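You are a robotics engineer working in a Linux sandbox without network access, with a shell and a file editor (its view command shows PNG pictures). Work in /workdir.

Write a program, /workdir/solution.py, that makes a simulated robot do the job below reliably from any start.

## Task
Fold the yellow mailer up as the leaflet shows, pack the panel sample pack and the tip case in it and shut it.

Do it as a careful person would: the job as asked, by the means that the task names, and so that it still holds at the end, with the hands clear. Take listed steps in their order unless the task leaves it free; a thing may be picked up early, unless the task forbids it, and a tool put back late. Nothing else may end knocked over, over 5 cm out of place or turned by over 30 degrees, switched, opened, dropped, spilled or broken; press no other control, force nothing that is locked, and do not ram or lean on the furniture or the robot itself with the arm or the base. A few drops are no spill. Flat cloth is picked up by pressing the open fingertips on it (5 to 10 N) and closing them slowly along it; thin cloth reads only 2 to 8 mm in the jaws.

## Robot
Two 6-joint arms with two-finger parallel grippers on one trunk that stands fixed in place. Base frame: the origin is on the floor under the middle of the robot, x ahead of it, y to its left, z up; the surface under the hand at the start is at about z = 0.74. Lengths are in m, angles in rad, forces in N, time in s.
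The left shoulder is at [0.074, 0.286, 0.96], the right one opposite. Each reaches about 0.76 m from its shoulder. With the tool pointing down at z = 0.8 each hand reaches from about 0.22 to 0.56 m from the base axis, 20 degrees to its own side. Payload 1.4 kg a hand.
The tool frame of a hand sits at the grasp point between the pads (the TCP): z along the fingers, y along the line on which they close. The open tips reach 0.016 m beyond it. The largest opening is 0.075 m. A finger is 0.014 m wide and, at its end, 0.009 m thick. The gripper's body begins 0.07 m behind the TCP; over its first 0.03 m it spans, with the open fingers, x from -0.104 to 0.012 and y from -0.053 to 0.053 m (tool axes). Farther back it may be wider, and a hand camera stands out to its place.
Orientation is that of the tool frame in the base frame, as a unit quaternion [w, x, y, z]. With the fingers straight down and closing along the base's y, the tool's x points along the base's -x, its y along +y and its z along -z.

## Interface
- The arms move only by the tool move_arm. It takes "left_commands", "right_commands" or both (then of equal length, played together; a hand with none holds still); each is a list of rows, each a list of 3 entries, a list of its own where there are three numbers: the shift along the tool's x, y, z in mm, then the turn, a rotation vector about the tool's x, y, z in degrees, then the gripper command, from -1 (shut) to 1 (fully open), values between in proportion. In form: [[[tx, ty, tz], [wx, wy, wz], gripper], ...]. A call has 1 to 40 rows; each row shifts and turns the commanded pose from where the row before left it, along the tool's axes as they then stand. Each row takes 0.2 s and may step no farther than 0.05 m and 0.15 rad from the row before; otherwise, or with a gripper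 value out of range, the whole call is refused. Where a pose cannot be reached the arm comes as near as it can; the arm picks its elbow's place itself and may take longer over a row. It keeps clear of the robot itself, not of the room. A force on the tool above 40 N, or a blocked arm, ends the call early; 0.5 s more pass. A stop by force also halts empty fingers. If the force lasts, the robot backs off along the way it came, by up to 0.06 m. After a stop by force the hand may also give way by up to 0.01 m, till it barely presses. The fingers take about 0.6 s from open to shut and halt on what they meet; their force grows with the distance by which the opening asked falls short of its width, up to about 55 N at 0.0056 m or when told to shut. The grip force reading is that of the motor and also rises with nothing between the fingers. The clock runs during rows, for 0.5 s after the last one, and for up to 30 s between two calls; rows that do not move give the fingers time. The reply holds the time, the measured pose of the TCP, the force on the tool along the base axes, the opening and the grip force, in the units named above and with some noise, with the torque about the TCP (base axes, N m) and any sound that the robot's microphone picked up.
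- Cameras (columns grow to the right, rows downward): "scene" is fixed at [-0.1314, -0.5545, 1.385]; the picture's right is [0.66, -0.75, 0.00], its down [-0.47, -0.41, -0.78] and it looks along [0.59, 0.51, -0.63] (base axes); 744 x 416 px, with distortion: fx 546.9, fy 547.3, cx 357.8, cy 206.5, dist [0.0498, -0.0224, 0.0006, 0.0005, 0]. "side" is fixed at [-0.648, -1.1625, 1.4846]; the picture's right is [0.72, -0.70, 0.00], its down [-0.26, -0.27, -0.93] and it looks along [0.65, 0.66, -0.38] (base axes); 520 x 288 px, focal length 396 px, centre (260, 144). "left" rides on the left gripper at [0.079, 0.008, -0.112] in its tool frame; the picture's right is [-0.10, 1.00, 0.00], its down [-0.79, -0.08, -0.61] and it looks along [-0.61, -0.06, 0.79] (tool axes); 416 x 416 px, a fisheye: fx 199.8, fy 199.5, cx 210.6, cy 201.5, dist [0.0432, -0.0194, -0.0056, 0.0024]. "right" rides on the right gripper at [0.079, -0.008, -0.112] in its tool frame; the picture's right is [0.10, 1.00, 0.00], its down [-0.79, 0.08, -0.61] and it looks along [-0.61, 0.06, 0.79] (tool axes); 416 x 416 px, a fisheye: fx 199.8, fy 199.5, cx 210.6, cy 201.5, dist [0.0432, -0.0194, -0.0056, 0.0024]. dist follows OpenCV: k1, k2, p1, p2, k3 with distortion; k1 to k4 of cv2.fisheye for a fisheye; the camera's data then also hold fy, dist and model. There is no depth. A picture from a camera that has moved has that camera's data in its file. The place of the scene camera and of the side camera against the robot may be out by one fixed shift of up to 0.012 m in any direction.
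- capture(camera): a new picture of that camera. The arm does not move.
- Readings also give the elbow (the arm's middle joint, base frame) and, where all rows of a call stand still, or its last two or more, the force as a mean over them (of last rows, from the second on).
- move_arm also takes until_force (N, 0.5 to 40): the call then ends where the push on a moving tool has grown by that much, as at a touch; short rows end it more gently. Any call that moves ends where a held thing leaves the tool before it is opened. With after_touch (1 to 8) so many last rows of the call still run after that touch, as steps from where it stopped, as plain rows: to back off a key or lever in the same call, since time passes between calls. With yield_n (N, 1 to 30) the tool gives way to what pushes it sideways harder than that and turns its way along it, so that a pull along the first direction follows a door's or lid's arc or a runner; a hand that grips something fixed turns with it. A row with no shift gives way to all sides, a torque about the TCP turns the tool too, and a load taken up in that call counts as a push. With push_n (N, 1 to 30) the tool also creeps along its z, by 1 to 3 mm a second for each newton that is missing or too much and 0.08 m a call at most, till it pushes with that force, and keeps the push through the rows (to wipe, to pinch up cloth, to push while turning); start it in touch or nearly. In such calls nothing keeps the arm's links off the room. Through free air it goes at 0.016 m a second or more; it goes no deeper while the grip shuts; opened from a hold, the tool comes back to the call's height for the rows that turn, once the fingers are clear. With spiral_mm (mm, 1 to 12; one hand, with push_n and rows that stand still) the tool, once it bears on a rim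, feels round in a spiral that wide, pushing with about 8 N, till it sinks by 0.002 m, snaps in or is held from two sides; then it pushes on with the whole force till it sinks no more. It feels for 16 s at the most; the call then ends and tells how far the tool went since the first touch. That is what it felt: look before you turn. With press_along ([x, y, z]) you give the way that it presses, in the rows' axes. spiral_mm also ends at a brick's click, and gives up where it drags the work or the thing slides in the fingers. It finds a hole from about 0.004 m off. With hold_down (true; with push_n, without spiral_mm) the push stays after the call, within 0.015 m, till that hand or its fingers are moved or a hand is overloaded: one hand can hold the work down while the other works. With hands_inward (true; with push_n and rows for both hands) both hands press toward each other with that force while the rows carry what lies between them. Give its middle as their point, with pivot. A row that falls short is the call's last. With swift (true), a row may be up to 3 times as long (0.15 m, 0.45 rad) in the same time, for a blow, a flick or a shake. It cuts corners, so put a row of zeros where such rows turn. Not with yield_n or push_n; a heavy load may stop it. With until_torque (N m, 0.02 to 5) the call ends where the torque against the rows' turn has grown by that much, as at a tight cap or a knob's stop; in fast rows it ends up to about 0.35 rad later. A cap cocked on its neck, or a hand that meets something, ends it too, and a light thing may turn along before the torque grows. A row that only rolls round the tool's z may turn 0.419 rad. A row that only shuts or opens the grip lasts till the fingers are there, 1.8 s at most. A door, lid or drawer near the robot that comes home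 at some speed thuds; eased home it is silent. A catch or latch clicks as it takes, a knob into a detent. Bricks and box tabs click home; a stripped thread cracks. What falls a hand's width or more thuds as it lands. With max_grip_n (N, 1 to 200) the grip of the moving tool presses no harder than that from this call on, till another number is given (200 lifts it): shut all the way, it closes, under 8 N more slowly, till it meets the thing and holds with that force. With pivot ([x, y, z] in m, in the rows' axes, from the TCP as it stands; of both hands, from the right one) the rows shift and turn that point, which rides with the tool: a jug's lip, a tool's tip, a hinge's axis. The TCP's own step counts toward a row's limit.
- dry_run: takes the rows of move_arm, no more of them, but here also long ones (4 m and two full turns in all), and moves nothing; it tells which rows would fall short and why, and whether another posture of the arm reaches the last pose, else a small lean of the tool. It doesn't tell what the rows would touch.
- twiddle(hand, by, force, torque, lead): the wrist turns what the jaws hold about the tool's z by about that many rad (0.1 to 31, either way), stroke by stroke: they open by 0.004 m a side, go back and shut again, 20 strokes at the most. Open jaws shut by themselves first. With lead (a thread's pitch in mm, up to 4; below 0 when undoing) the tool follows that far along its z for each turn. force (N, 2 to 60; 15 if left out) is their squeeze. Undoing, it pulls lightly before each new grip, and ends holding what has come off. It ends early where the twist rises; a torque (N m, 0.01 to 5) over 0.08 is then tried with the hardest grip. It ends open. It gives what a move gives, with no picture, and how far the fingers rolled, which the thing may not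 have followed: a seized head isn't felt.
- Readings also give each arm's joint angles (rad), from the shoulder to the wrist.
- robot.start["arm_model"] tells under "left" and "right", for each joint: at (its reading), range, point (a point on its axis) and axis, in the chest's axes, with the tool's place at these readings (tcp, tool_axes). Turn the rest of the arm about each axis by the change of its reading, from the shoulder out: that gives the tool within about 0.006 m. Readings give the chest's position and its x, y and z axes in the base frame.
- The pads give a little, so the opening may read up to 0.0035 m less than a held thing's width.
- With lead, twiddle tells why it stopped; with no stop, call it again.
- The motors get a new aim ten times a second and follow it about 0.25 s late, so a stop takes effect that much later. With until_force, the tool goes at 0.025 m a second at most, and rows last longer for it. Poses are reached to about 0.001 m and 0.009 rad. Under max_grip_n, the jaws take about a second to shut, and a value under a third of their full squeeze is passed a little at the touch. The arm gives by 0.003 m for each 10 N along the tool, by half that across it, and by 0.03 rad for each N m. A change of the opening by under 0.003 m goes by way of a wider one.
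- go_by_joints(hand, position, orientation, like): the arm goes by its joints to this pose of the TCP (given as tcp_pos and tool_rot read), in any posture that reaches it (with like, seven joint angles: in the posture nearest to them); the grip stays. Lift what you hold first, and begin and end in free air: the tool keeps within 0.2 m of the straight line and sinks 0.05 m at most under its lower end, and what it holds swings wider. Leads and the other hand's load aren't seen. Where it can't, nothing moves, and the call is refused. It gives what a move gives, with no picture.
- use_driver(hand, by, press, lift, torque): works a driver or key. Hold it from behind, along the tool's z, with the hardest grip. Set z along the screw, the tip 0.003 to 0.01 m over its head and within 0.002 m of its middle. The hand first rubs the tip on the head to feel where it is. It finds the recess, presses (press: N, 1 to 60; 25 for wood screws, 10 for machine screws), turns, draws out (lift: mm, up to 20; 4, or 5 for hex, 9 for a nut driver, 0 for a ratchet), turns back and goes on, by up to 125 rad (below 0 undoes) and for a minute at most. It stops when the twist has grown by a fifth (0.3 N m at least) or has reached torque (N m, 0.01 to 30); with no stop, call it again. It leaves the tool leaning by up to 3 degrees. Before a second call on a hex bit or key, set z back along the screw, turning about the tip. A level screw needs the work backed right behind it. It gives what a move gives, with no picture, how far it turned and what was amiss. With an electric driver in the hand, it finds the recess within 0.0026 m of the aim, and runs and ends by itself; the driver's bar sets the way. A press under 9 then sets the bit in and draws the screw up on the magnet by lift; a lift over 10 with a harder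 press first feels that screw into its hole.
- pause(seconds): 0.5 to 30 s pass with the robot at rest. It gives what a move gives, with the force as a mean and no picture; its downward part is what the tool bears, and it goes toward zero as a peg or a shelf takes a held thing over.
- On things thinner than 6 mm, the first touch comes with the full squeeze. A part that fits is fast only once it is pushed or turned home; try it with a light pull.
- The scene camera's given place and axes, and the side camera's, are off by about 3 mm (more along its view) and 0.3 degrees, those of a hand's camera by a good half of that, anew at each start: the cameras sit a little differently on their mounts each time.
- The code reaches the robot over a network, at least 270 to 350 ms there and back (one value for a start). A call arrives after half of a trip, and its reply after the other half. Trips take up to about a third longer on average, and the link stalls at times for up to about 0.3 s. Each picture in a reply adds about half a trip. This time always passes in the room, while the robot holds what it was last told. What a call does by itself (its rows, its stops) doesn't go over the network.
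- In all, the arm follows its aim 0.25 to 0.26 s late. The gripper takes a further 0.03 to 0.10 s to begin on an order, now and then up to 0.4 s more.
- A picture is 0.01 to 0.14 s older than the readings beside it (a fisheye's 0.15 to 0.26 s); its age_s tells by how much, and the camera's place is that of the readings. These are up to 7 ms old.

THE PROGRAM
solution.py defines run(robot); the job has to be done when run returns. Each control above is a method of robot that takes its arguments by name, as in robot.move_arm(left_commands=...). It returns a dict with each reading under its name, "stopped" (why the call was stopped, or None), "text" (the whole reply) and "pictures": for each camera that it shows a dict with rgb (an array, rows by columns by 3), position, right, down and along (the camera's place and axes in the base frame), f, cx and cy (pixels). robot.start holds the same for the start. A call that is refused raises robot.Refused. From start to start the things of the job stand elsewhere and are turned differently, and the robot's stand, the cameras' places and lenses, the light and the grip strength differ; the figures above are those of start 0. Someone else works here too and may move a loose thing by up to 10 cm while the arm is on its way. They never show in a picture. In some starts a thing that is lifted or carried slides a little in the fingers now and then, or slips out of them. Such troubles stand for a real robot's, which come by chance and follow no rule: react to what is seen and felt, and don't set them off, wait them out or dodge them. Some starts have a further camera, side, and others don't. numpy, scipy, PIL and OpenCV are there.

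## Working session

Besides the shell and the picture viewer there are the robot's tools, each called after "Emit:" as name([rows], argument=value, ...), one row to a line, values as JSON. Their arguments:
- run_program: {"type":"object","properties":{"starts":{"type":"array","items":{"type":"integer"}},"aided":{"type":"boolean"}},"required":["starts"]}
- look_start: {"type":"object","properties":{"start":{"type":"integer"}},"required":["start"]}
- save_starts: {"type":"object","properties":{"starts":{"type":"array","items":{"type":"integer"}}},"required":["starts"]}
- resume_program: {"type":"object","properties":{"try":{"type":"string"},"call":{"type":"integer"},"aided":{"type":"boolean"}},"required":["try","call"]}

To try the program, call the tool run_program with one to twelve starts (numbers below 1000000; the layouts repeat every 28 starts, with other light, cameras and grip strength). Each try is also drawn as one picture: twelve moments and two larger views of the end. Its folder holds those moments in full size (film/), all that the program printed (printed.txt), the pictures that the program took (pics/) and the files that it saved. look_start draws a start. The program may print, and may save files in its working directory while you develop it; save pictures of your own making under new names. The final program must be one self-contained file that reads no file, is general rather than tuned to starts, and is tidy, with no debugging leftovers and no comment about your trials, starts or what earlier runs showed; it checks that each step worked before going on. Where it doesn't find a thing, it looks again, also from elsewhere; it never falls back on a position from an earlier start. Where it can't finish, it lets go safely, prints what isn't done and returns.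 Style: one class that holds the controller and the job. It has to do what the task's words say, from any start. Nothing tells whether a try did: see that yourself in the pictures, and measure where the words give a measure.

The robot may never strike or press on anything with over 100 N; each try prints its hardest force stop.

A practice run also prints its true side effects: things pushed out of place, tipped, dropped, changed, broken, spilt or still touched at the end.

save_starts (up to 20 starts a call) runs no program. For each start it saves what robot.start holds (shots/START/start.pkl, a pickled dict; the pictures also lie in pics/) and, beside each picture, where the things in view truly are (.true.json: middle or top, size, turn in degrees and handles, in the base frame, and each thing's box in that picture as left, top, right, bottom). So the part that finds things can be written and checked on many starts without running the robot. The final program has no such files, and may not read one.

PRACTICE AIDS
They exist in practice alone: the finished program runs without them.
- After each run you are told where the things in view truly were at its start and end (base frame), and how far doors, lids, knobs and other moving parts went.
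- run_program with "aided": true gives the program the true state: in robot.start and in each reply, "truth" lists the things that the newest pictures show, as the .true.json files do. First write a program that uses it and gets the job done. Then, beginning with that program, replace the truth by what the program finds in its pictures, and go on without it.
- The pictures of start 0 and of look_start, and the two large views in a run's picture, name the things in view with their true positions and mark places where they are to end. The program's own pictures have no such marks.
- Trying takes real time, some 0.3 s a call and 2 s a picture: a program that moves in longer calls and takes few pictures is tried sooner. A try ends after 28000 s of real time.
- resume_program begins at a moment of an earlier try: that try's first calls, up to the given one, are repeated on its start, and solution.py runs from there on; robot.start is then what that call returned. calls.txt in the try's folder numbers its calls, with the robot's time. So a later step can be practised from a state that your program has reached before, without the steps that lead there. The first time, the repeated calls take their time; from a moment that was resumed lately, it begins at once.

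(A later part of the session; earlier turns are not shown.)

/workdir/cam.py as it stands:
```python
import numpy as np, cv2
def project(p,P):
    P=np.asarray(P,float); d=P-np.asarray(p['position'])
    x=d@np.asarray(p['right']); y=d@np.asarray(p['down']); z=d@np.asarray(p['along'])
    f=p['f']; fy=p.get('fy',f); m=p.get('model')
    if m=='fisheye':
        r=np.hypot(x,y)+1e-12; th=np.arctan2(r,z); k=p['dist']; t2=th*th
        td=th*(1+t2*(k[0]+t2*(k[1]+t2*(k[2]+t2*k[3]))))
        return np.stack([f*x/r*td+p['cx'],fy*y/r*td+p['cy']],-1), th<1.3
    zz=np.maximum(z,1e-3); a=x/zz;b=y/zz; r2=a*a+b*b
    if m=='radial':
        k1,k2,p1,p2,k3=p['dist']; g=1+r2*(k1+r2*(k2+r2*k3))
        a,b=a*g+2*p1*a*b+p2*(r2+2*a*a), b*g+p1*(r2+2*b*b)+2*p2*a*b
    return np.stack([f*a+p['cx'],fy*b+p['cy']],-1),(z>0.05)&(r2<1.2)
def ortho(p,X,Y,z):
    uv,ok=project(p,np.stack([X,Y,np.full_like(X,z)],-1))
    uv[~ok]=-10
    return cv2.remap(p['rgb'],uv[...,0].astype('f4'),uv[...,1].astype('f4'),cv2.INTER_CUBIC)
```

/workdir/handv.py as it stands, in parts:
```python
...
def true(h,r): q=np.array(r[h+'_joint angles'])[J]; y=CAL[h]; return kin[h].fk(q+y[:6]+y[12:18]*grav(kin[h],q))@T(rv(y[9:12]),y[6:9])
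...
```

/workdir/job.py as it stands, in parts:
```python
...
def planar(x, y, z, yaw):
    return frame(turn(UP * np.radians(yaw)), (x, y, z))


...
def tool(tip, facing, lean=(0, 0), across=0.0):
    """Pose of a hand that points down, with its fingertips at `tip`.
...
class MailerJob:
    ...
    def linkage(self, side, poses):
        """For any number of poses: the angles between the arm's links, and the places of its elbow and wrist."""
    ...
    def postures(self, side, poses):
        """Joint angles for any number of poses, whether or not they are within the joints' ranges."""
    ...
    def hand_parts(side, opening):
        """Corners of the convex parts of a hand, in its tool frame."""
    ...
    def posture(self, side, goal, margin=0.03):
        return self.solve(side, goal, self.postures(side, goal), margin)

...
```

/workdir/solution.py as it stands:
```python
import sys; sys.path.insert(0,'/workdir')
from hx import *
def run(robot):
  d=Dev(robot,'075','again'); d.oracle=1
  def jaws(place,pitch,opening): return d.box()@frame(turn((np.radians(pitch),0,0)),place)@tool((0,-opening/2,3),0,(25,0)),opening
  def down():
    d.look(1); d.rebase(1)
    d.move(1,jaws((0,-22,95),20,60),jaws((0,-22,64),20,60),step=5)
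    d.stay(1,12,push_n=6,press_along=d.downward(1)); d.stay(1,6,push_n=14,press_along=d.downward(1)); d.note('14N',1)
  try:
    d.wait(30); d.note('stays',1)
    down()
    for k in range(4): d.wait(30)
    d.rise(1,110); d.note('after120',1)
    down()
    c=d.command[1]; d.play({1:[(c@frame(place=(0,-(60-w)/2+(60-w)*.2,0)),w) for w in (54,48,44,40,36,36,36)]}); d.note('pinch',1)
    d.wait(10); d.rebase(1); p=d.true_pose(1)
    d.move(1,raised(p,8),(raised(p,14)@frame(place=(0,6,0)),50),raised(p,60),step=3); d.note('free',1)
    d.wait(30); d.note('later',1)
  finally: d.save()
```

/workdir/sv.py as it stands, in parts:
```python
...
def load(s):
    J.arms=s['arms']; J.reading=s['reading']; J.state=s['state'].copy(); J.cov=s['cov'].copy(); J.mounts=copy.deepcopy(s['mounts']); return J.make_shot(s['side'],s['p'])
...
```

```bash
cd /workdir; cat design.py; cat runs/050_start24/solution.py; cat runs/075_start24/solution.py; ls runs | tail -8; ls; cat mk.sh last.sh
```

```text
"offline reach / clearance checks"
from hx import *
from scipy.spatial import cKDTree
L=pickle.load(open('/workdir/runs/007_start6/log.pkl','rb')); J=MailerJob(types.SimpleNamespace(start=L[0][1]))
def cloud(part,n=5):
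    t=np.linspace(0,1,n); P=part.reshape(2,2,2,3)
    w=np.stack([1-t,t],1); return np.einsum('ai,bj,ck,ijkd->abcd',w,w,w,P).reshape(-1,3)
GRID=np.array([(x,y,1.35) for x in np.arange(-210,211,4.) for y in np.arange(-112,272,4.)]); OWN=J.panel_at(GRID); GRID=GRID[OWN>=0]; OWN=OWN[OWN>=0]
NAMES=list(PANELS)
def state(box,**ang):
    s=np.zeros(len(J.state)); s[BOX]=box[0],box[1],740,box[2]
    for n in PANELS:
        k=SH(n); s[FOLD+INDEX[n]]=ang.get(k.replace('+','R').replace('-','L'),ang.get(k.rstrip('+-'),0))
    return s
def body(side,pose,op):
    q,miss=J.posture(side,pose,.03); P=[apply(pose,cloud(p,7)) for p in J.hand_parts(side,op)]; pts=J.chain(side,q)[1]
    arm=np.vstack([np.linspace(pts[k],pts[k+1],10) for k in (1,2,3,4)])
    lo,hi=J.arms[side]['range'].T
    return q,miss,np.vstack([P[0],P[2]]),np.vstack([P[1],P[3]]+P[4:]),arm,np.degrees(np.minimum(q-lo,hi-q))
def check(tag,s,hands,quiet=False):
    "hands: side->(tool pose in box frame, opening)"
    J.state=s; B=J.box(); card=apply(B,J.folded(J.panel_frames(s),OWN,GRID)); T=cKDTree(card); o=tag; got={}; worst=99
    for side,(g,op) in hands.items():
        q,miss,fing,rest,arm,mar=body(side,B@g,op); got[side]=(np.vstack([fing,rest]),arm)
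        d,i=T.query(rest); k=d.argmin(); low=np.vstack([fing,rest]); plate=np.maximum(low[:,0]-165,low[:,2]-845).min()
        wall=max((low[:,0]+low[:,1]).max(),(arm[:,0]+arm[:,1]).max()+55)
        o+=f" | {HAND[side][0]} miss{miss:.0f} j{mar.argmin()}:{mar.min():.0f} roll{np.degrees(q[5]):.0f} card{d[k]:.0f}({SH(NAMES[OWN[i[k]]])}) z{rest[:,2].min()-740:.0f} plate{plate:.0f} wall{wall:.0f}"
        worst=min(worst,-miss if miss>1 else mar.min(),plate-10)
    if len(got)==2:
        a,b=got[1],got[-1]; hh=min(cKDTree(a[0]).query(b[0])[0].min(),cKDTree(a[0]).query(b[1])[0].min()-40,cKDTree(a[1]).query(b[0])[0].min()-40,cKDTree(a[1]).query(b[1])[0].min()-80)
        o+=f' | hands{hh:.0f}'; worst=min(worst,hh-10)
    if not quiet: print(o)
    return worst
def T(s,name,ang,flat,f,l,**k):
    J.state=s; return inverse(J.box())@J.touching(name,ang,flat,f,l,**k)
def clear(s,sd,g,op=0,skip=()):
    "clearance of the whole hand to panels other than skip, joint margin"
    W=J.folded(J.panel_frames(s),OWN,GRID); k=~np.isin(OWN,[INDEX[n] for n in skip])
    P=np.vstack([apply(g,cloud(p,9)) for p in J.hand_parts(sd,op)]); d,i=cKDTree(W[k]).query(P); J.state=s
    q=J.postures(sd,J.box()@g); lo,hi=J.arms[sd]['range'].T; m=np.degrees(np.minimum(q-lo,hi-q))
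    return f'{apply(g,(0,0,TIP)).round().astype(int)} {SH(NAMES[OWN[k][i[d.argmin()]]])}{d.min():.0f} j{m.argmin()}:{m.min():.0f}'
import sys; sys.path.insert(0,'/workdir')
from hx import *
def up(g,h): return frame(place=UP*h)@g
def run(robot):
  d=Dev(robot,'048','B')
  try:
    d.travel(1,d.at((120,-60,130),0,(25,0)),opening=0)
    d.hold(-1,(-62,22),180,(-30,-8),12); d.note('H',-1)
    T=lambda a,y=-99,gap=0:d.touching('front',{'front':a},(55,y),0,(30,0),gap)
    a=d.angle('front'); g=T(a,-112,8)
    d.travel(1,up(g,60)); d.look(1); g=T(a,-112,8); d.move(1,g); d.note('behind',1)
    d.move(1,T(a+10,-108),T(70,-104),T(90),T(110),T(125),T(140),step=6); d.note('140',1)
    d.move(1,T(155),T(170),step=6); d.note('170',1)
    d.stay(1,8,push_n=6,press_along=d.downward(1)); d.note('pressed',1)
    d.wait(10)
    d.rebase(1); d.move(1,T(120),T(90),T(60,-108,5),up(T(60,-108,5),60)); d.expect('front',72,8); d.look(1); d.note('F',1); d.est(); d.mark('F')
    for nm,sg,ln in (('back',1,(35,-15)),('front',-1,(30,0))):
      w0=d.angle(nm)
      E=lambda a,w,gap=0:d.touching(nm+' ear+',{nm+' ear+':a,nm:w},(120,84*sg),0,ln,gap)
      g=E(0,w0,8); o=frame(place=d.box()[:3,0]*45)@g
      d.travel(1,up(o,70)); d.look(1); d.move(1,o,g); d.note(nm,1)
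      d.move(1,E(5,80),E(20,88),E(45,90),step=6); d.note('45',1)
      d.move(1,E(70,85),E(90,75),step=6); d.note('90',1)
      d.move(1,E(115,68),E(140,60),step=6); d.note('140',1)
      d.move(1,E(170,55),step=6); d.note('170',1)
      d.move(1,E(120,66),E(90,70),E(60,70,4),step=8); d.rise(1,110); d.expect(nm+' ear+',72,10); d.expect(nm,w0,5); d.look(1); d.note('done',1); d.est()
    d.mark('ears+')
  finally: d.save()
import sys; sys.path.insert(0,'/workdir')
from hx import *
def run(robot):
  d=Dev(robot,'074','shut'); d.oracle=1
  def jaws(place,pitch,opening): return d.box()@frame(turn((np.radians(pitch),0,0)),place)@tool((0,-opening/2,3),0,(25,0)),opening
  try:
    d.look(1); d.rebase(1)
    d.move(1,jaws((0,-22,105),20,60),jaws((0,-22,66),20,60),step=5); d.note('near',1)
    d.stay(1,15,push_n=6,press_along=d.downward(1)); d.note('6N',1)
    d.stay(1,10,push_n=18,press_along=d.downward(1)); d.note('18N',1)
    d.stay(1,4,push_n=10,press_along=d.downward(1))
    c=d.command[1]
    for w in (50,42,34):
      d.play({1:[(c@frame(place=(0,-(60-w)/2,0)),w)]*4}); d.note('w%d'%w,1)
    d.wait(30); d.note('30s',1)
    d.play({1:[(c,60)]*4}); d.note('open',1)
    d.rise(1,120); d.note('free',1); d.mark('again')
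  finally: d.save()
069_start24
070_start24
071_start24
072_start24
073_start24
074_start24
075_start24
076_start24
__pycache__
cal.pkl
cal1.py
cal2.py
cal3.py
cal4.py
cal6.pkl
cal_033_start18.pkl
cal_033_start9.pkl
cam.py
chk.py
d1.py
d2.py
d3.py
d4.py
d5.py
d6.py
d7.py
design.py
dev.py
e1.py
flat.py
geo.py
guard.py
guard2.py
hand.py
handv.py
hx.py
job.py
last.sh
lib0.py
mask1.py
mk.sh
mont.py
old_close.txt
ov.py
pics
runs
shots
solution.py
src
start0
sv.py
t1.py
t2.py
t3.py
t4.py
t5.py
t6.py
tmpl.py
tmpl2.py
v
#!/bin/bash
cat /workdir/src/*.py > /workdir/job.py
#!/bin/bash
# print the part of the latest run's log that the tool reply cuts off
f=$(ls -d /workdir/runs/* | tail -1)/printed.txt; n=$(stat -c %s $f); if [ $n -gt 1900 ]; then head -c $((n-1700)) $f | cut -c1-${1:-170}; fi; echo; date
```

```bash
cd /workdir; for r in 041 045 048 054 057 058 059 060 061; do echo "--- $r"; tail -n +3 runs/${r}_start24/solution.py | cut -c1-260; done; grep -n "def crease_back" -A45 runs/048_start24/job.py 2>/dev/null | head -5; ls runs/048_start24
```

```text
--- 041
def run(robot):
  d=Dev(robot,'034','cal')
  try:
    for k in range(4):
        d.lever_front(1,35,0,45); d.est(); d.mark('r%d'%k)
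        d.expect('front',d.robot.ang['front'],2)
  finally: d.save()
--- 045
def run(robot):
  d=Dev(robot,'041','r2')
  try:
    d.grip_front(1); d.est()
    d.carry(1,(325,-135,-100)); d.note('carried',1); d.est(); d.mark('carried')
    d.crease_back(1); d.est(); d.mark('booked')
    d.release_front(1); d.expect('front',49,5); d.box_may_have_moved(3,2); d.look(1); d.note('free'); d.est(); d.mark('B')
  finally: d.save()
--- 048
def run(robot):
  d=Dev(robot,'045','carried')
  try:
    d.crease_back(1); d.est(); d.mark('booked')
    d.release_front(1); d.expect('front',40,8); d.box_may_have_moved(3,2); d.look(1); d.note('free'); d.est(); d.mark('B')
    for k in range(3): d.wait(30); d.note('later')
  finally: d.save()
--- 054
def run(robot):
  d=Dev(robot,'050','F')
  try:
    d.watch(1,{'front ear+':(-13,4),'front ear-':(-13,4),'front':(85,5)})
    d.rise(-1,110); d.travel(-1,d.at((-150,0,130),180,(-35,0)))
    d.grip_upright_front(1)
    d.fold_ears(-1); d.park(-1); d.rock(1); d.est()
    d.unhand(1); d.travel(1,d.at((150,0,130),0,(35,0))); d.grip_upright_front(-1)
    d.fold_ears(1); d.park(1); d.rock(-1); d.est()
    d.unhand(-1); d.mark('ears')
    d.grip_back_ear(-1); d.mark('held')
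    d.roll_side(1); d.mark('pinched')
  finally: d.save()
--- 057
def run(robot):
  d=Dev(robot,'054','held')
  try:
    d.roll_side(1); J=d.jaws; del d.jaws; d.mark('F')
    for grip in (6,12,25):
      d.rebase(1); z=d.where(1)[2]-3
      d.move(1,J(89.5,z,0,20,1),J(89.5,z,0,10,1),step=1.5,max_grip_n=grip); d.note('10',1)
      d.play({1:[(d.command[1],0)]*8},max_grip_n=grip); d.note('shut%d'%grip,1)
      d.move(1,J(89.5,z-8,0,0,1),step=1.5,opening=0); d.note('down',1)
      d.move(1,J(89.5,z-5,0,14,1),step=1.5); d.stay(1,5); d.note('14',1)
      d.move(1,J(89.5,z,0,28,1),step=1.5); d.note('28',1)
      if d.robot.ang['top+']+d.robot.ang['inner+']>172: break
    d.unhand(1,40,80); d.note('free',1); d.mark('side')
  finally: d.save()
--- 058
def run(robot):
  d=Dev(robot,'057','side')
  try:
    d.watch(1,{'outer+':(90,1),'top+':(80,5),'inner+':(100,5),'back':(90,2)},6,2); d.est()
    P=lambda z,x=83:d.at((x,-8,z),-90,(0,-33))
    d.move(1,P(85),opening=0); d.move(1,P(70)); d.settle(1,P(70))
    for f in (4,10,20):
      d.stay(1,7,push_n=f,press_along=d.downward(1)); d.note('press%d'%f,1)
    d.rise(1,85); d.note('off',1)
    d.move(1,(P(85,85),36)); d.move(1,P(30,85)); d.settle(1,P(30,85)); d.play({1:[(d.command[1],0)]*4},max_grip_n=200); d.note('gripped',1)
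    d.unhand(-1,32,60); d.rise(-1,130); d.watch(-1,{'back':(88,3),'back ear-':(90,5)}); d.note('Lfree',-1); d.est(); d.mark('swap')
    d.roll_side(-1); J=d.jaws; del d.jaws; d.mark('F2')
    d.rebase(-1); z=13
    d.move(-1,J(89.5,z,0,20,1),J(89.5,z,0,10,1),step=1.5,max_grip_n=200); d.note('10',-1)
    d.play({-1:[(d.command[-1],0)]*5}); d.note('shut',-1)
    d.move(-1,J(89.5,z-8,0,0,1),step=1.5,opening=0); d.note('down',-1)
    d.move(-1,J(89.5,z-5,0,14,1),step=1.5); d.stay(-1,3); d.note('14',-1)
    d.move(-1,J(89.5,z,0,28,1),step=1.5); d.note('28',-1); d.mark('side2')
  finally: d.save()
--- 059
def run(robot):
  d=Dev(robot,'058','side2'); d.watch=lambda side,*a,**k:(d.snap(side),d.truth()); d.look=lambda side:d.truth()
  try:
    d.truth(); d.seat_side(-1); d.note('seated',-1)
    d.grip_wall(-1); d.unhand(1,36,60); d.rise(1,130); d.park(1); del d.watch,d.look; d.mark('walls'); d.watch=lambda side,*a,**k:(d.snap(side),d.truth()); d.look=lambda side:d.truth()
    d.carry(-1,(350,-160,-115)); d.fold_wing(1)
    d.travel(1,d.at((130,-30,130),-90,(0,-33))); d.grip_wall(1); d.unhand(-1,36,60); d.rise(-1,130); d.travel(-1,d.at((-150,-20,150),-135,(-30,-20)))
    d.carry(1,(345,-155,-77)); d.grip_lid(-1); d.note('lid',-1); d.unhand(1,36,60); d.rise(1,130); d.move(1,d.at((140,-30,170),-50,(20,-20)))
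    del d.watch,d.look; d.mark('lid'); d.watch=lambda side,*a,**k:(d.snap(side),d.truth()); d.look=lambda side:d.truth()
    d.fold_tuck(1)
    d.move(1,d.at((140,-30,170),-50,(20,-20))); d.grip_wall(1,-25,42); d.unhand(-1,36,90); d.fold_wing(-1,66)
    del d.watch,d.look; d.mark('flaps')
  finally: d.save()
--- 060
def run(robot):
  d=Dev(robot,'059','walls'); d.oracle=1
  try:
    d.carry(-1,(390,-170,-110)); d.fold_wing(1)
    if d.robot.ang['wing+']<70: return
    d.travel(1,d.at((130,-20,130),-90,(0,-33))); d.grip_wall(1); d.unhand(-1,36,60); d.rise(-1,130); d.travel(-1,d.at((-150,-20,150),-135,(-30,-20)))
    d.carry(1,(385,-170,-75)); d.grip_lid(-1); d.unhand(1,36,40); d.rise(1,130); d.move(1,d.at((150,0,170),-90,(20,-30)))
    d.mark('lid')
    d.fold_tuck(1)
    d.grip_wall(1,-15,40); d.unhand(-1,36,90); d.fold_wing(-1,66)
    d.mark('flaps')
  finally: d.save()
--- 061
def run(robot):
  d=Dev(robot,'060','lid'); d.oracle=1
  try:
    d.fold_tuck(1)
    if d.robot.ang['tuck']<55: return
    d.grip_wall(1,-15,40); d.unhand(-1,36,90); d.fold_wing(-1,66)
    d.mark('flaps')
  finally: d.save()
calls.txt
film
film.png
marks.pkl
pics
printed.txt
shots.pkl
solution.py
```

```bash
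cd /workdir; cat > r1.py <<'E'
from design import *
import json
print(J.arms[1]['points'].round(), np.degrees(J.arms[1]['range']).round())
sh=J.arms[1]['points'][0]
for roll in (0,90):
  for lean in (0,10,20,30,40,45,50):
    ok=[d for d in range(200,800,5) if J.posture(1,tool((sh[0]+d,sh[1],744),180+roll,(-lean,0)),.04)[1]<.5]
    print(roll,lean,ok[0],ok[-1],end=' | ')
  print()
t=json.load(open(glob.glob('shots/24/pics/*scene.true.json')[0]))['things']
for x in t:
    if 'now' not in x: print({k:v for k,v in x.items() if k!='box'})
E
python3 r1.py; cat ov.py | head -30
```

```text
[[  60. -300.  919.]
 [  74. -286.  960.]
 [ 133. -229. 1211.]
 [ 312.  -55. 1246.]
 [ 340.  -28. 1172.]
 [ 312.  -55. 1137.]] [[-148.  173.]
 [ -88.  118.]
 [   2.  175.]
 [ -88.   88.]
 [   2.  178.]
 [-118.  118.]]
0 0 200 490 | 0 10 200 535 | 0 20 200 580 | 0 30 200 625 | 0 40 250 665 | 0 45 265 685 | 0 50 285 700 | 
90 0 200 530 | 90 10 200 575 | 90 20 200 620 | 90 30 235 660 | 90 40 275 695 | 90 45 285 715 | 90 50 305 725 | 
{'name': 'yellow mailer', 'centre': [0.398, -0.156, 0.741], 'size': [0.176, 0.108, 0.003], 'yaw': -148.0, 'tilt': 0, 'foot_top_z': [0.74, 0.743]}
{'name': 'panel sample pack', 'centre': [0.55, 0.115, 0.749], 'size': [0.066, 0.044, 0.018], 'yaw': 170.0, 'tilt': 0, 'foot_top_z': [0.74, 0.758]}
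{'name': 'yellow mailer inside', 'top': [0.4, -0.159, 0.743], 'size': [0.132, 0.081], 'yaw': -148.0}
{'name': 'tip case', 'centre': [0.737, -0.101, 0.748], 'size': [0.104, 0.026, 0.017], 'yaw': 7.0, 'tilt': 0, 'foot_top_z': [0.74, 0.757]}
{'name': 'brake nut', 'centre': [0.223, -0.407, 0.747], 'size': [0.025, 0.025, 0.014], 'yaw': -135.0, 'tilt': 0, 'foot_top_z': [0.74, 0.754]}
{'name': 'driver card', 'centre': [0.297, -0.46, 0.76], 'size': [0.04, 0.012, 0.04], 'yaw': -130.0, 'tilt': 0, 'foot_top_z': [0.74, 0.78]}
import sys; from dev import *
from cam import ortho
res=0.003
xs=np.arange(0.95,-0.05,-res); ys=np.arange(0.55,-0.65,-res)
X,Y=np.meshgrid(xs,ys,indexing='ij')
tiles=[]
for n in map(int,sys.argv[1:]):
    S=pickle.load(open(f'shots/{n}/start.pkl','rb')); P=S['pictures']
    acc=np.zeros(X.shape+(3,)); best=np.zeros(X.shape)
    for c in ('left','right','scene'):
        p=P[c]; uv,ok=project(p,np.stack([X,Y,np.full_like(X,.74)],-1)); H,W=p['rgb'].shape[:2]
        ok&=(uv[...,0]>1)&(uv[...,0]<W-2)&(uv[...,1]>1)&(uv[...,1]<H-2)
        im=ortho(p,X,Y,.74)
        if c!='scene':
            m=handmask(p,c,0.075); ok&=~m[np.clip(uv[...,1],0,H-1).astype(int),np.clip(uv[...,0],0,W-1).astype(int)]
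        d=np.hypot(X-p['position'][0],Y-p['position'][1]); w=ok/(0.2+d)*(0.01 if c=='scene' else 1)
        acc[w>best]=im[w>best]; best=np.maximum(best,w)
    im=acc.astype('u1').copy()
    px=lambda x,y:(int((0.55-y)/res),int((0.95-x)/res))
    for x in (0.2,0.4,0.6,0.8): cv2.line(im,px(x,.55),px(x,-.65),(0,255,255),1)
    for y in (-.4,-.2,0,.2,.4): cv2.line(im,px(.95,y),px(-.05,y),(0,255,255) if y else (255,0,255),1)
    cv2.putText(im,str(n),(5,25),0,0.9,(255,0,0),2); tiles.append(im)
while len(tiles)%5: tiles.append(tiles[0]*0)
cv2.imwrite('v/a.png',np.vstack([np.hstack(tiles[i:i+5]) for i in range(0,len(tiles),5)])[...,::-1])
```

```bash
cd /workdir; cat > r2.py <<'E'
from design import *
import json,itertools
def things(n):
    o={}
    for f in glob.glob(f'shots/{n}/pics/*.true.json'):
        for x in json.load(open(f))['things']: o[x['name']]=x
    return o
for n in range(28):
    if n==7: continue
    t=things(n); o=f'{n:2d}'
    for name,offs in (('tip case',(0,-15,15,-38,38)),('panel sample pack',(0,-15,15))):
        if name not in t: o+=' none'; continue
        it=t[name]; P=planar(it['centre'][0]*1000,it['centre'][1]*1000,740,it['yaw']); best=[]
        for side in (1,-1):
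            C=list(itertools.product((0,180),offs,range(-45,46,5),range(-25,26,5)))
            G=np.array([P@tool((off,0,4),f,(a,c)) for f,off,a,c in C]); q=J.postures(side,G); lo,hi=J.arms[side]['range'].T
            m=np.degrees(np.minimum(q-lo,hi-q)); pts=np.vstack(J.hand_parts(side,60)[4:]); W=np.einsum('nij,pj->npi',G[:,:3,:3],pts)+G[:,None,:3,3]
            ok=(m.min(1)>5)&(m[:,2]>10)&(W[...,2].min(1)>752)
            cost=np.array([abs(off)*.6+abs(a)*.5+abs(c)*2 for f,off,a,c in C]); cost[~ok]=999; k=cost.argmin()
            best.append((cost[k],HAND[side][0],C[k][1:],int((W[k,:,0]+W[k,:,1]).max()-P[0,3]-P[1,3])))
        b=min(best); o+=f" | {name[:3]} ({P[0,3]:.0f},{P[1,3]:.0f},{it['yaw']:.0f}) s{P[0,3]+P[1,3]:.0f} "+(f'{b[1]} {b[2]} over{b[3]}' if b[0]<999 else 'NONE')
    print(o)
E
python3 r2.py
```

```text
 0 | tip (597,-129,121) s468 l (0, 0, 0) over76 | pan (489,55,30) s544 l (0, 0, 0) over161
 1 | tip (505,-25,100) s480 l (0, 0, 0) over103 | pan (623,-5,-141) s618 l (0, 0, 0) over154
 2 | tip (451,-114,148) s337 l (0, 0, 0) over106 | pan (328,-32,83) s296 l (0, 0, 0) over126
 3 | tip (634,-64,105) s570 l (0, 0, 0) over94 | pan (449,-22,42) s427 l (0, 0, 0) over136
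 4 | tip (490,281,-126) s771 l (0, 0, 0) over156 | pan (350,218,174) s568 l (0, 0, 0) over150
 5 | tip (578,113,145) s691 l (0, 0, 0) over99 | pan (520,70,154) s590 l (0, 0, 0) over118
 6 | tip (482,252,-38) s734 l (0, 0, 0) over92 | pan (323,189,59) s512 l (0, 0, 0) over139
 8 | tip (466,27,135) s493 l (0, 0, 0) over74 | pan (571,-202,76) s369 l (0, 0, 0) over132
 9 | tip (663,-67,39) s596 l (0, 0, 0) over135 | pan (489,114,-43) s603 l (0, 0, 0) over80
10 | tip (571,-113,89) s458 l (0, 0, 0) over119 | pan (421,41,19) s462 l (0, 0, 0) over165
11 | tip (684,-50,-174) s634 l (0, 0, 0) over161 | pan (507,83,-157) s590 l (0, 0, 0) over164
12 | tip (537,1,105) s538 l (0, 0, 0) over94 | pan (386,10,-131) s396 l (0, 0, 0) over151
13 | tip (615,28,167) s643 l (0, 0, 0) over141 | pan (581,-87,-70) s494 l (0, 0, 0) over85
14 | tip (659,-73,156) s586 l (0, 0, 0) over122 | pan (531,-33,-98) s498 l (0, 0, 0) over127
15 | tip (583,-118,-136) s465 l (0, 0, 0) over148 | pan (375,59,-88) s434 l (0, 0, 0) over115
16 | tip (524,-39,-121) s485 l (0, 0, 0) over160 | pan (489,72,-80) s561 l (0, 0, 0) over103
17 | tip (649,-110,110) s539 l (0, 0, 0) over85 | pan (494,61,113) s555 l (0, 0, 0) over79
18 | tip (557,-6,-94) s551 l (0, 0, 0) over122 | pan (445,128,-23) s573 l (0, 0, 0) over124
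19 | tip (562,352,23) s914 l (0, 0, 0) over164 | pan (506,271,-19) s777 l (0, 0, 0) over131
20 | tip (554,-124,-175) s430 l (0, 0, 0) over160 | pan (465,-54,54) s411 l (0, 0, 0) over138
21 | tip (329,-4,-165) s325 l (0, 0, 0) over164 | pan (477,-65,-57) s412 l (0, 0, 0) over76
22 | tip (350,63,-68) s413 l (0, 0, 0) over81 | pan (544,-98,53) s446 l (0, 0, 0) over138
23 | tip (492,32,39) s524 l (0, 0, 0) over135 | pan (584,-87,38) s497 l (0, 0, 0) over135
24 | tip (737,-101,7) s636 l (0, 0, 0) over162 | pan (550,115,170) s665 l (0, 0, 0) over145
25 | tip (669,11,-128) s680 l (0, 0, 0) over155 | pan (621,90,174) s711 l (0, 0, 0) over150
26 | tip (552,-100,-139) s452 l (0, 0, 0) over151 | pan (472,-32,-151) s440 l (0, 0, 0) over162
27 | tip (600,-97,159) s503 l (0, 0, 0) over128 | pan (520,-19,-46) s501 l (0, 0, 0) over75
```

```bash
cd /workdir; python3 ov.py 0 1 3 10 12 14 17 18 24 25
```

```text
(no output)
```

View /workdir/v/a.png

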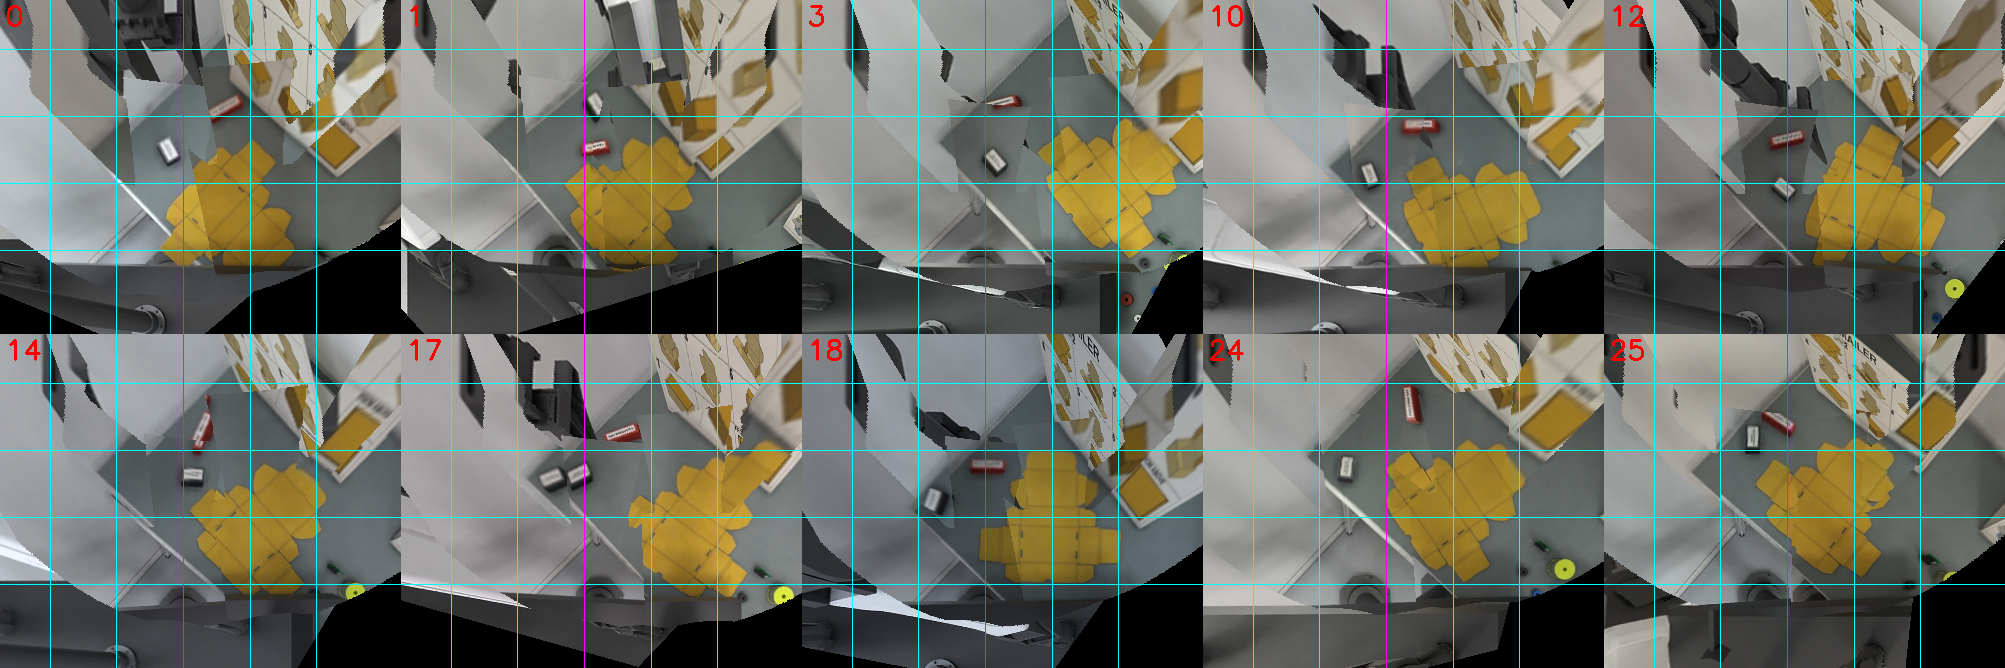

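```bash
cd /workdir; sed -i 's/(m\[:,2\]>10)/(np.degrees(J.linkage(side,G)[0][:,2])>22)/' r2.py; python3 r2.py; python3 - <<'E'
from design import *
sh=J.arms[1]['points'][0]
for d in (400,470,480,490,500):
  G=tool((sh[0]+d,sh[1],744),180); print(d,np.degrees(J.linkage(1,G)[0]),np.degrees(J.postures(1,G)))
E
```

```text
 0 | tip (597,-129,121) s468 r (0, 0, 10) over86 | pan (489,55,30) s544 l (0, 0, 0) over161
 1 | tip (505,-25,100) s480 r (0, 0, 0) over84 | pan (623,-5,-141) s618 r (0, 40, 0) over42
 2 | tip (451,-114,148) s337 r (0, 0, 0) over106 | pan (328,-32,83) s296 l (0, 0, 0) over126
 3 | tip (634,-64,105) s570 r (0, 0, 25) over22 | pan (449,-22,42) s427 l (0, 0, 0) over136
 4 | tip (490,281,-126) s771 l (0, 0, 0) over156 | pan (350,218,174) s568 l (0, 0, 0) over150
 5 | tip (578,113,145) s691 l (0, 20, 0) over90 | pan (520,70,154) s590 l (0, 10, 0) over111
 6 | tip (482,252,-38) s734 l (0, 0, 0) over92 | pan (323,189,59) s512 l (0, 0, 0) over139
 8 | tip (466,27,135) s493 r (0, 0, 0) over74 | pan (571,-202,76) s369 r (0, 0, 0) over120
 9 | tip (663,-67,39) s596 r (0, -40, 0) over42 | pan (489,114,-43) s603 l (0, 0, 0) over80
10 | tip (571,-113,89) s458 r (0, -5, 0) over92 | pan (421,41,19) s462 l (0, 0, 0) over165
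11 | tip (684,-50,-174) s634 r (15, 45, 0) over44 | pan (507,83,-157) s590 l (0, 5, 0) over154
12 | tip (537,1,105) s538 l (0, 25, 0) over134 | pan (386,10,-131) s396 l (0, 0, 0) over151
13 | tip (615,28,167) s643 l (0, 35, 0) over90 | pan (581,-87,-70) s494 r (0, 0, -10) over109
14 | tip (659,-73,156) s586 r (0, 45, 5) over61 | pan (531,-33,-98) s498 r (0, 20, 0) over122
15 | tip (583,-118,-136) s465 r (0, 20, 0) over97 | pan (375,59,-88) s434 l (0, 0, 0) over115
16 | tip (524,-39,-121) s485 r (0, 15, 0) over125 | pan (489,72,-80) s561 l (0, 0, 0) over103
17 | tip (649,-110,110) s539 r (0, 0, 25) over22 | pan (494,61,113) s555 l (0, 5, 0) over86
18 | tip (557,-6,-94) s551 l (0, -30, 0) over223 | pan (445,128,-23) s573 l (0, 0, 0) over124
19 | tip (562,352,23) s914 l (0, -10, 0) over142 | pan (506,271,-19) s777 l (0, 0, 0) over131
20 | tip (554,-124,-175) s430 r (0, 10, 0) over142 | pan (465,-54,54) s411 r (0, 0, 0) over156
21 | tip (329,-4,-165) s325 l (0, 0, 0) over164 | pan (477,-65,-57) s412 r (0, 0, 0) over103
22 | tip (350,63,-68) s413 l (0, 0, 0) over81 | pan (544,-98,53) s446 r (0, -10, 0) over132
23 | tip (492,32,39) s524 l (0, 0, 0) over135 | pan (584,-87,38) s497 r (0, -20, 0) over105
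24 | tip (737,-101,7) s636 r (-38, -45, 0) over17 | pan (550,115,170) s665 l (0, 10, 0) over132
25 | tip (669,11,-128) s680 r (15, 45, -5) over1 | pan (621,90,174) s711 l (0, 30, 0) over100
26 | tip (552,-100,-139) s452 r (0, 15, 0) over115 | pan (472,-32,-151) s440 l (0, 0, 0) over132
27 | tip (600,-97,159) s503 r (0, 30, 0) over95 | pan (520,-19,-46) s501 r (0, -15, 0) over78
400 [  0.   38.9  68.8 -60.1   0.    0. ] [ 0.  51.1 82.6 46.3 90.   0. ]
470 [  0.   20.5  32.5 -78.    0.    0. ] [ 0.  69.5 46.2 64.2 90.   0. ]
480 [  0.   15.9  23.3 -82.6   0.    0. ] [ 0.  74.1 37.1 68.9 90.   0. ]
490 [  0.    7.3   5.8 -91.5   0.    0. ] [ 0.  82.7 19.5 77.7 90.   0. ]
500 [  0.    4.4   0.  -94.4   0.    0. ] [ 0.  85.6 13.8 80.6 90.   0. ]
```

```bash
cd /workdir; python3 - <<'E'
import pickle,cv2,numpy as np
T=[]
for n in (2,10,4,19,21,23):
    P=pickle.load(open(f'shots/{n}/start.pkl','rb'))['pictures']; im=P['scene']['rgb'].copy(); print(n,im.shape,np.round(P['scene']['position'],2),np.round(P['scene']['along'],2),list(P))
    im=cv2.resize(im,(744,416)); cv2.putText(im,str(n),(5,25),0,.9,(255,0,0),2); T.append(im)
cv2.imwrite('v/a.png',np.vstack([np.hstack(T[i:i+2]) for i in (0,2,4)])[...,::-1])
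E
```

```text
2 (416, 744, 3) [-0.   -0.79  1.45] [ 0.44  0.63 -0.64] ['scene', 'right', 'left', 'side']
10 (416, 744, 3) [ 0.03 -0.76  1.38] [ 0.37  0.68 -0.63] ['scene', 'right', 'left', 'side']
4 (416, 744, 3) [-0.03 -1.04  1.88] [ 0.28  0.72 -0.63] ['scene', 'right', 'left', 'side']
19 (416, 744, 3) [ 0.58 -0.4   1.57] [-0.18  0.52 -0.84] ['scene', 'right', 'left', 'side']
21 (416, 744, 3) [ 0.02 -0.03  1.48] [ 0.42 -0.17 -0.89] ['scene', 'right', 'left', 'side']
23 (416, 744, 3) [0.28 0.07 1.71] [ 0.08 -0.14 -0.99] ['scene', 'right', 'left', 'side']
```

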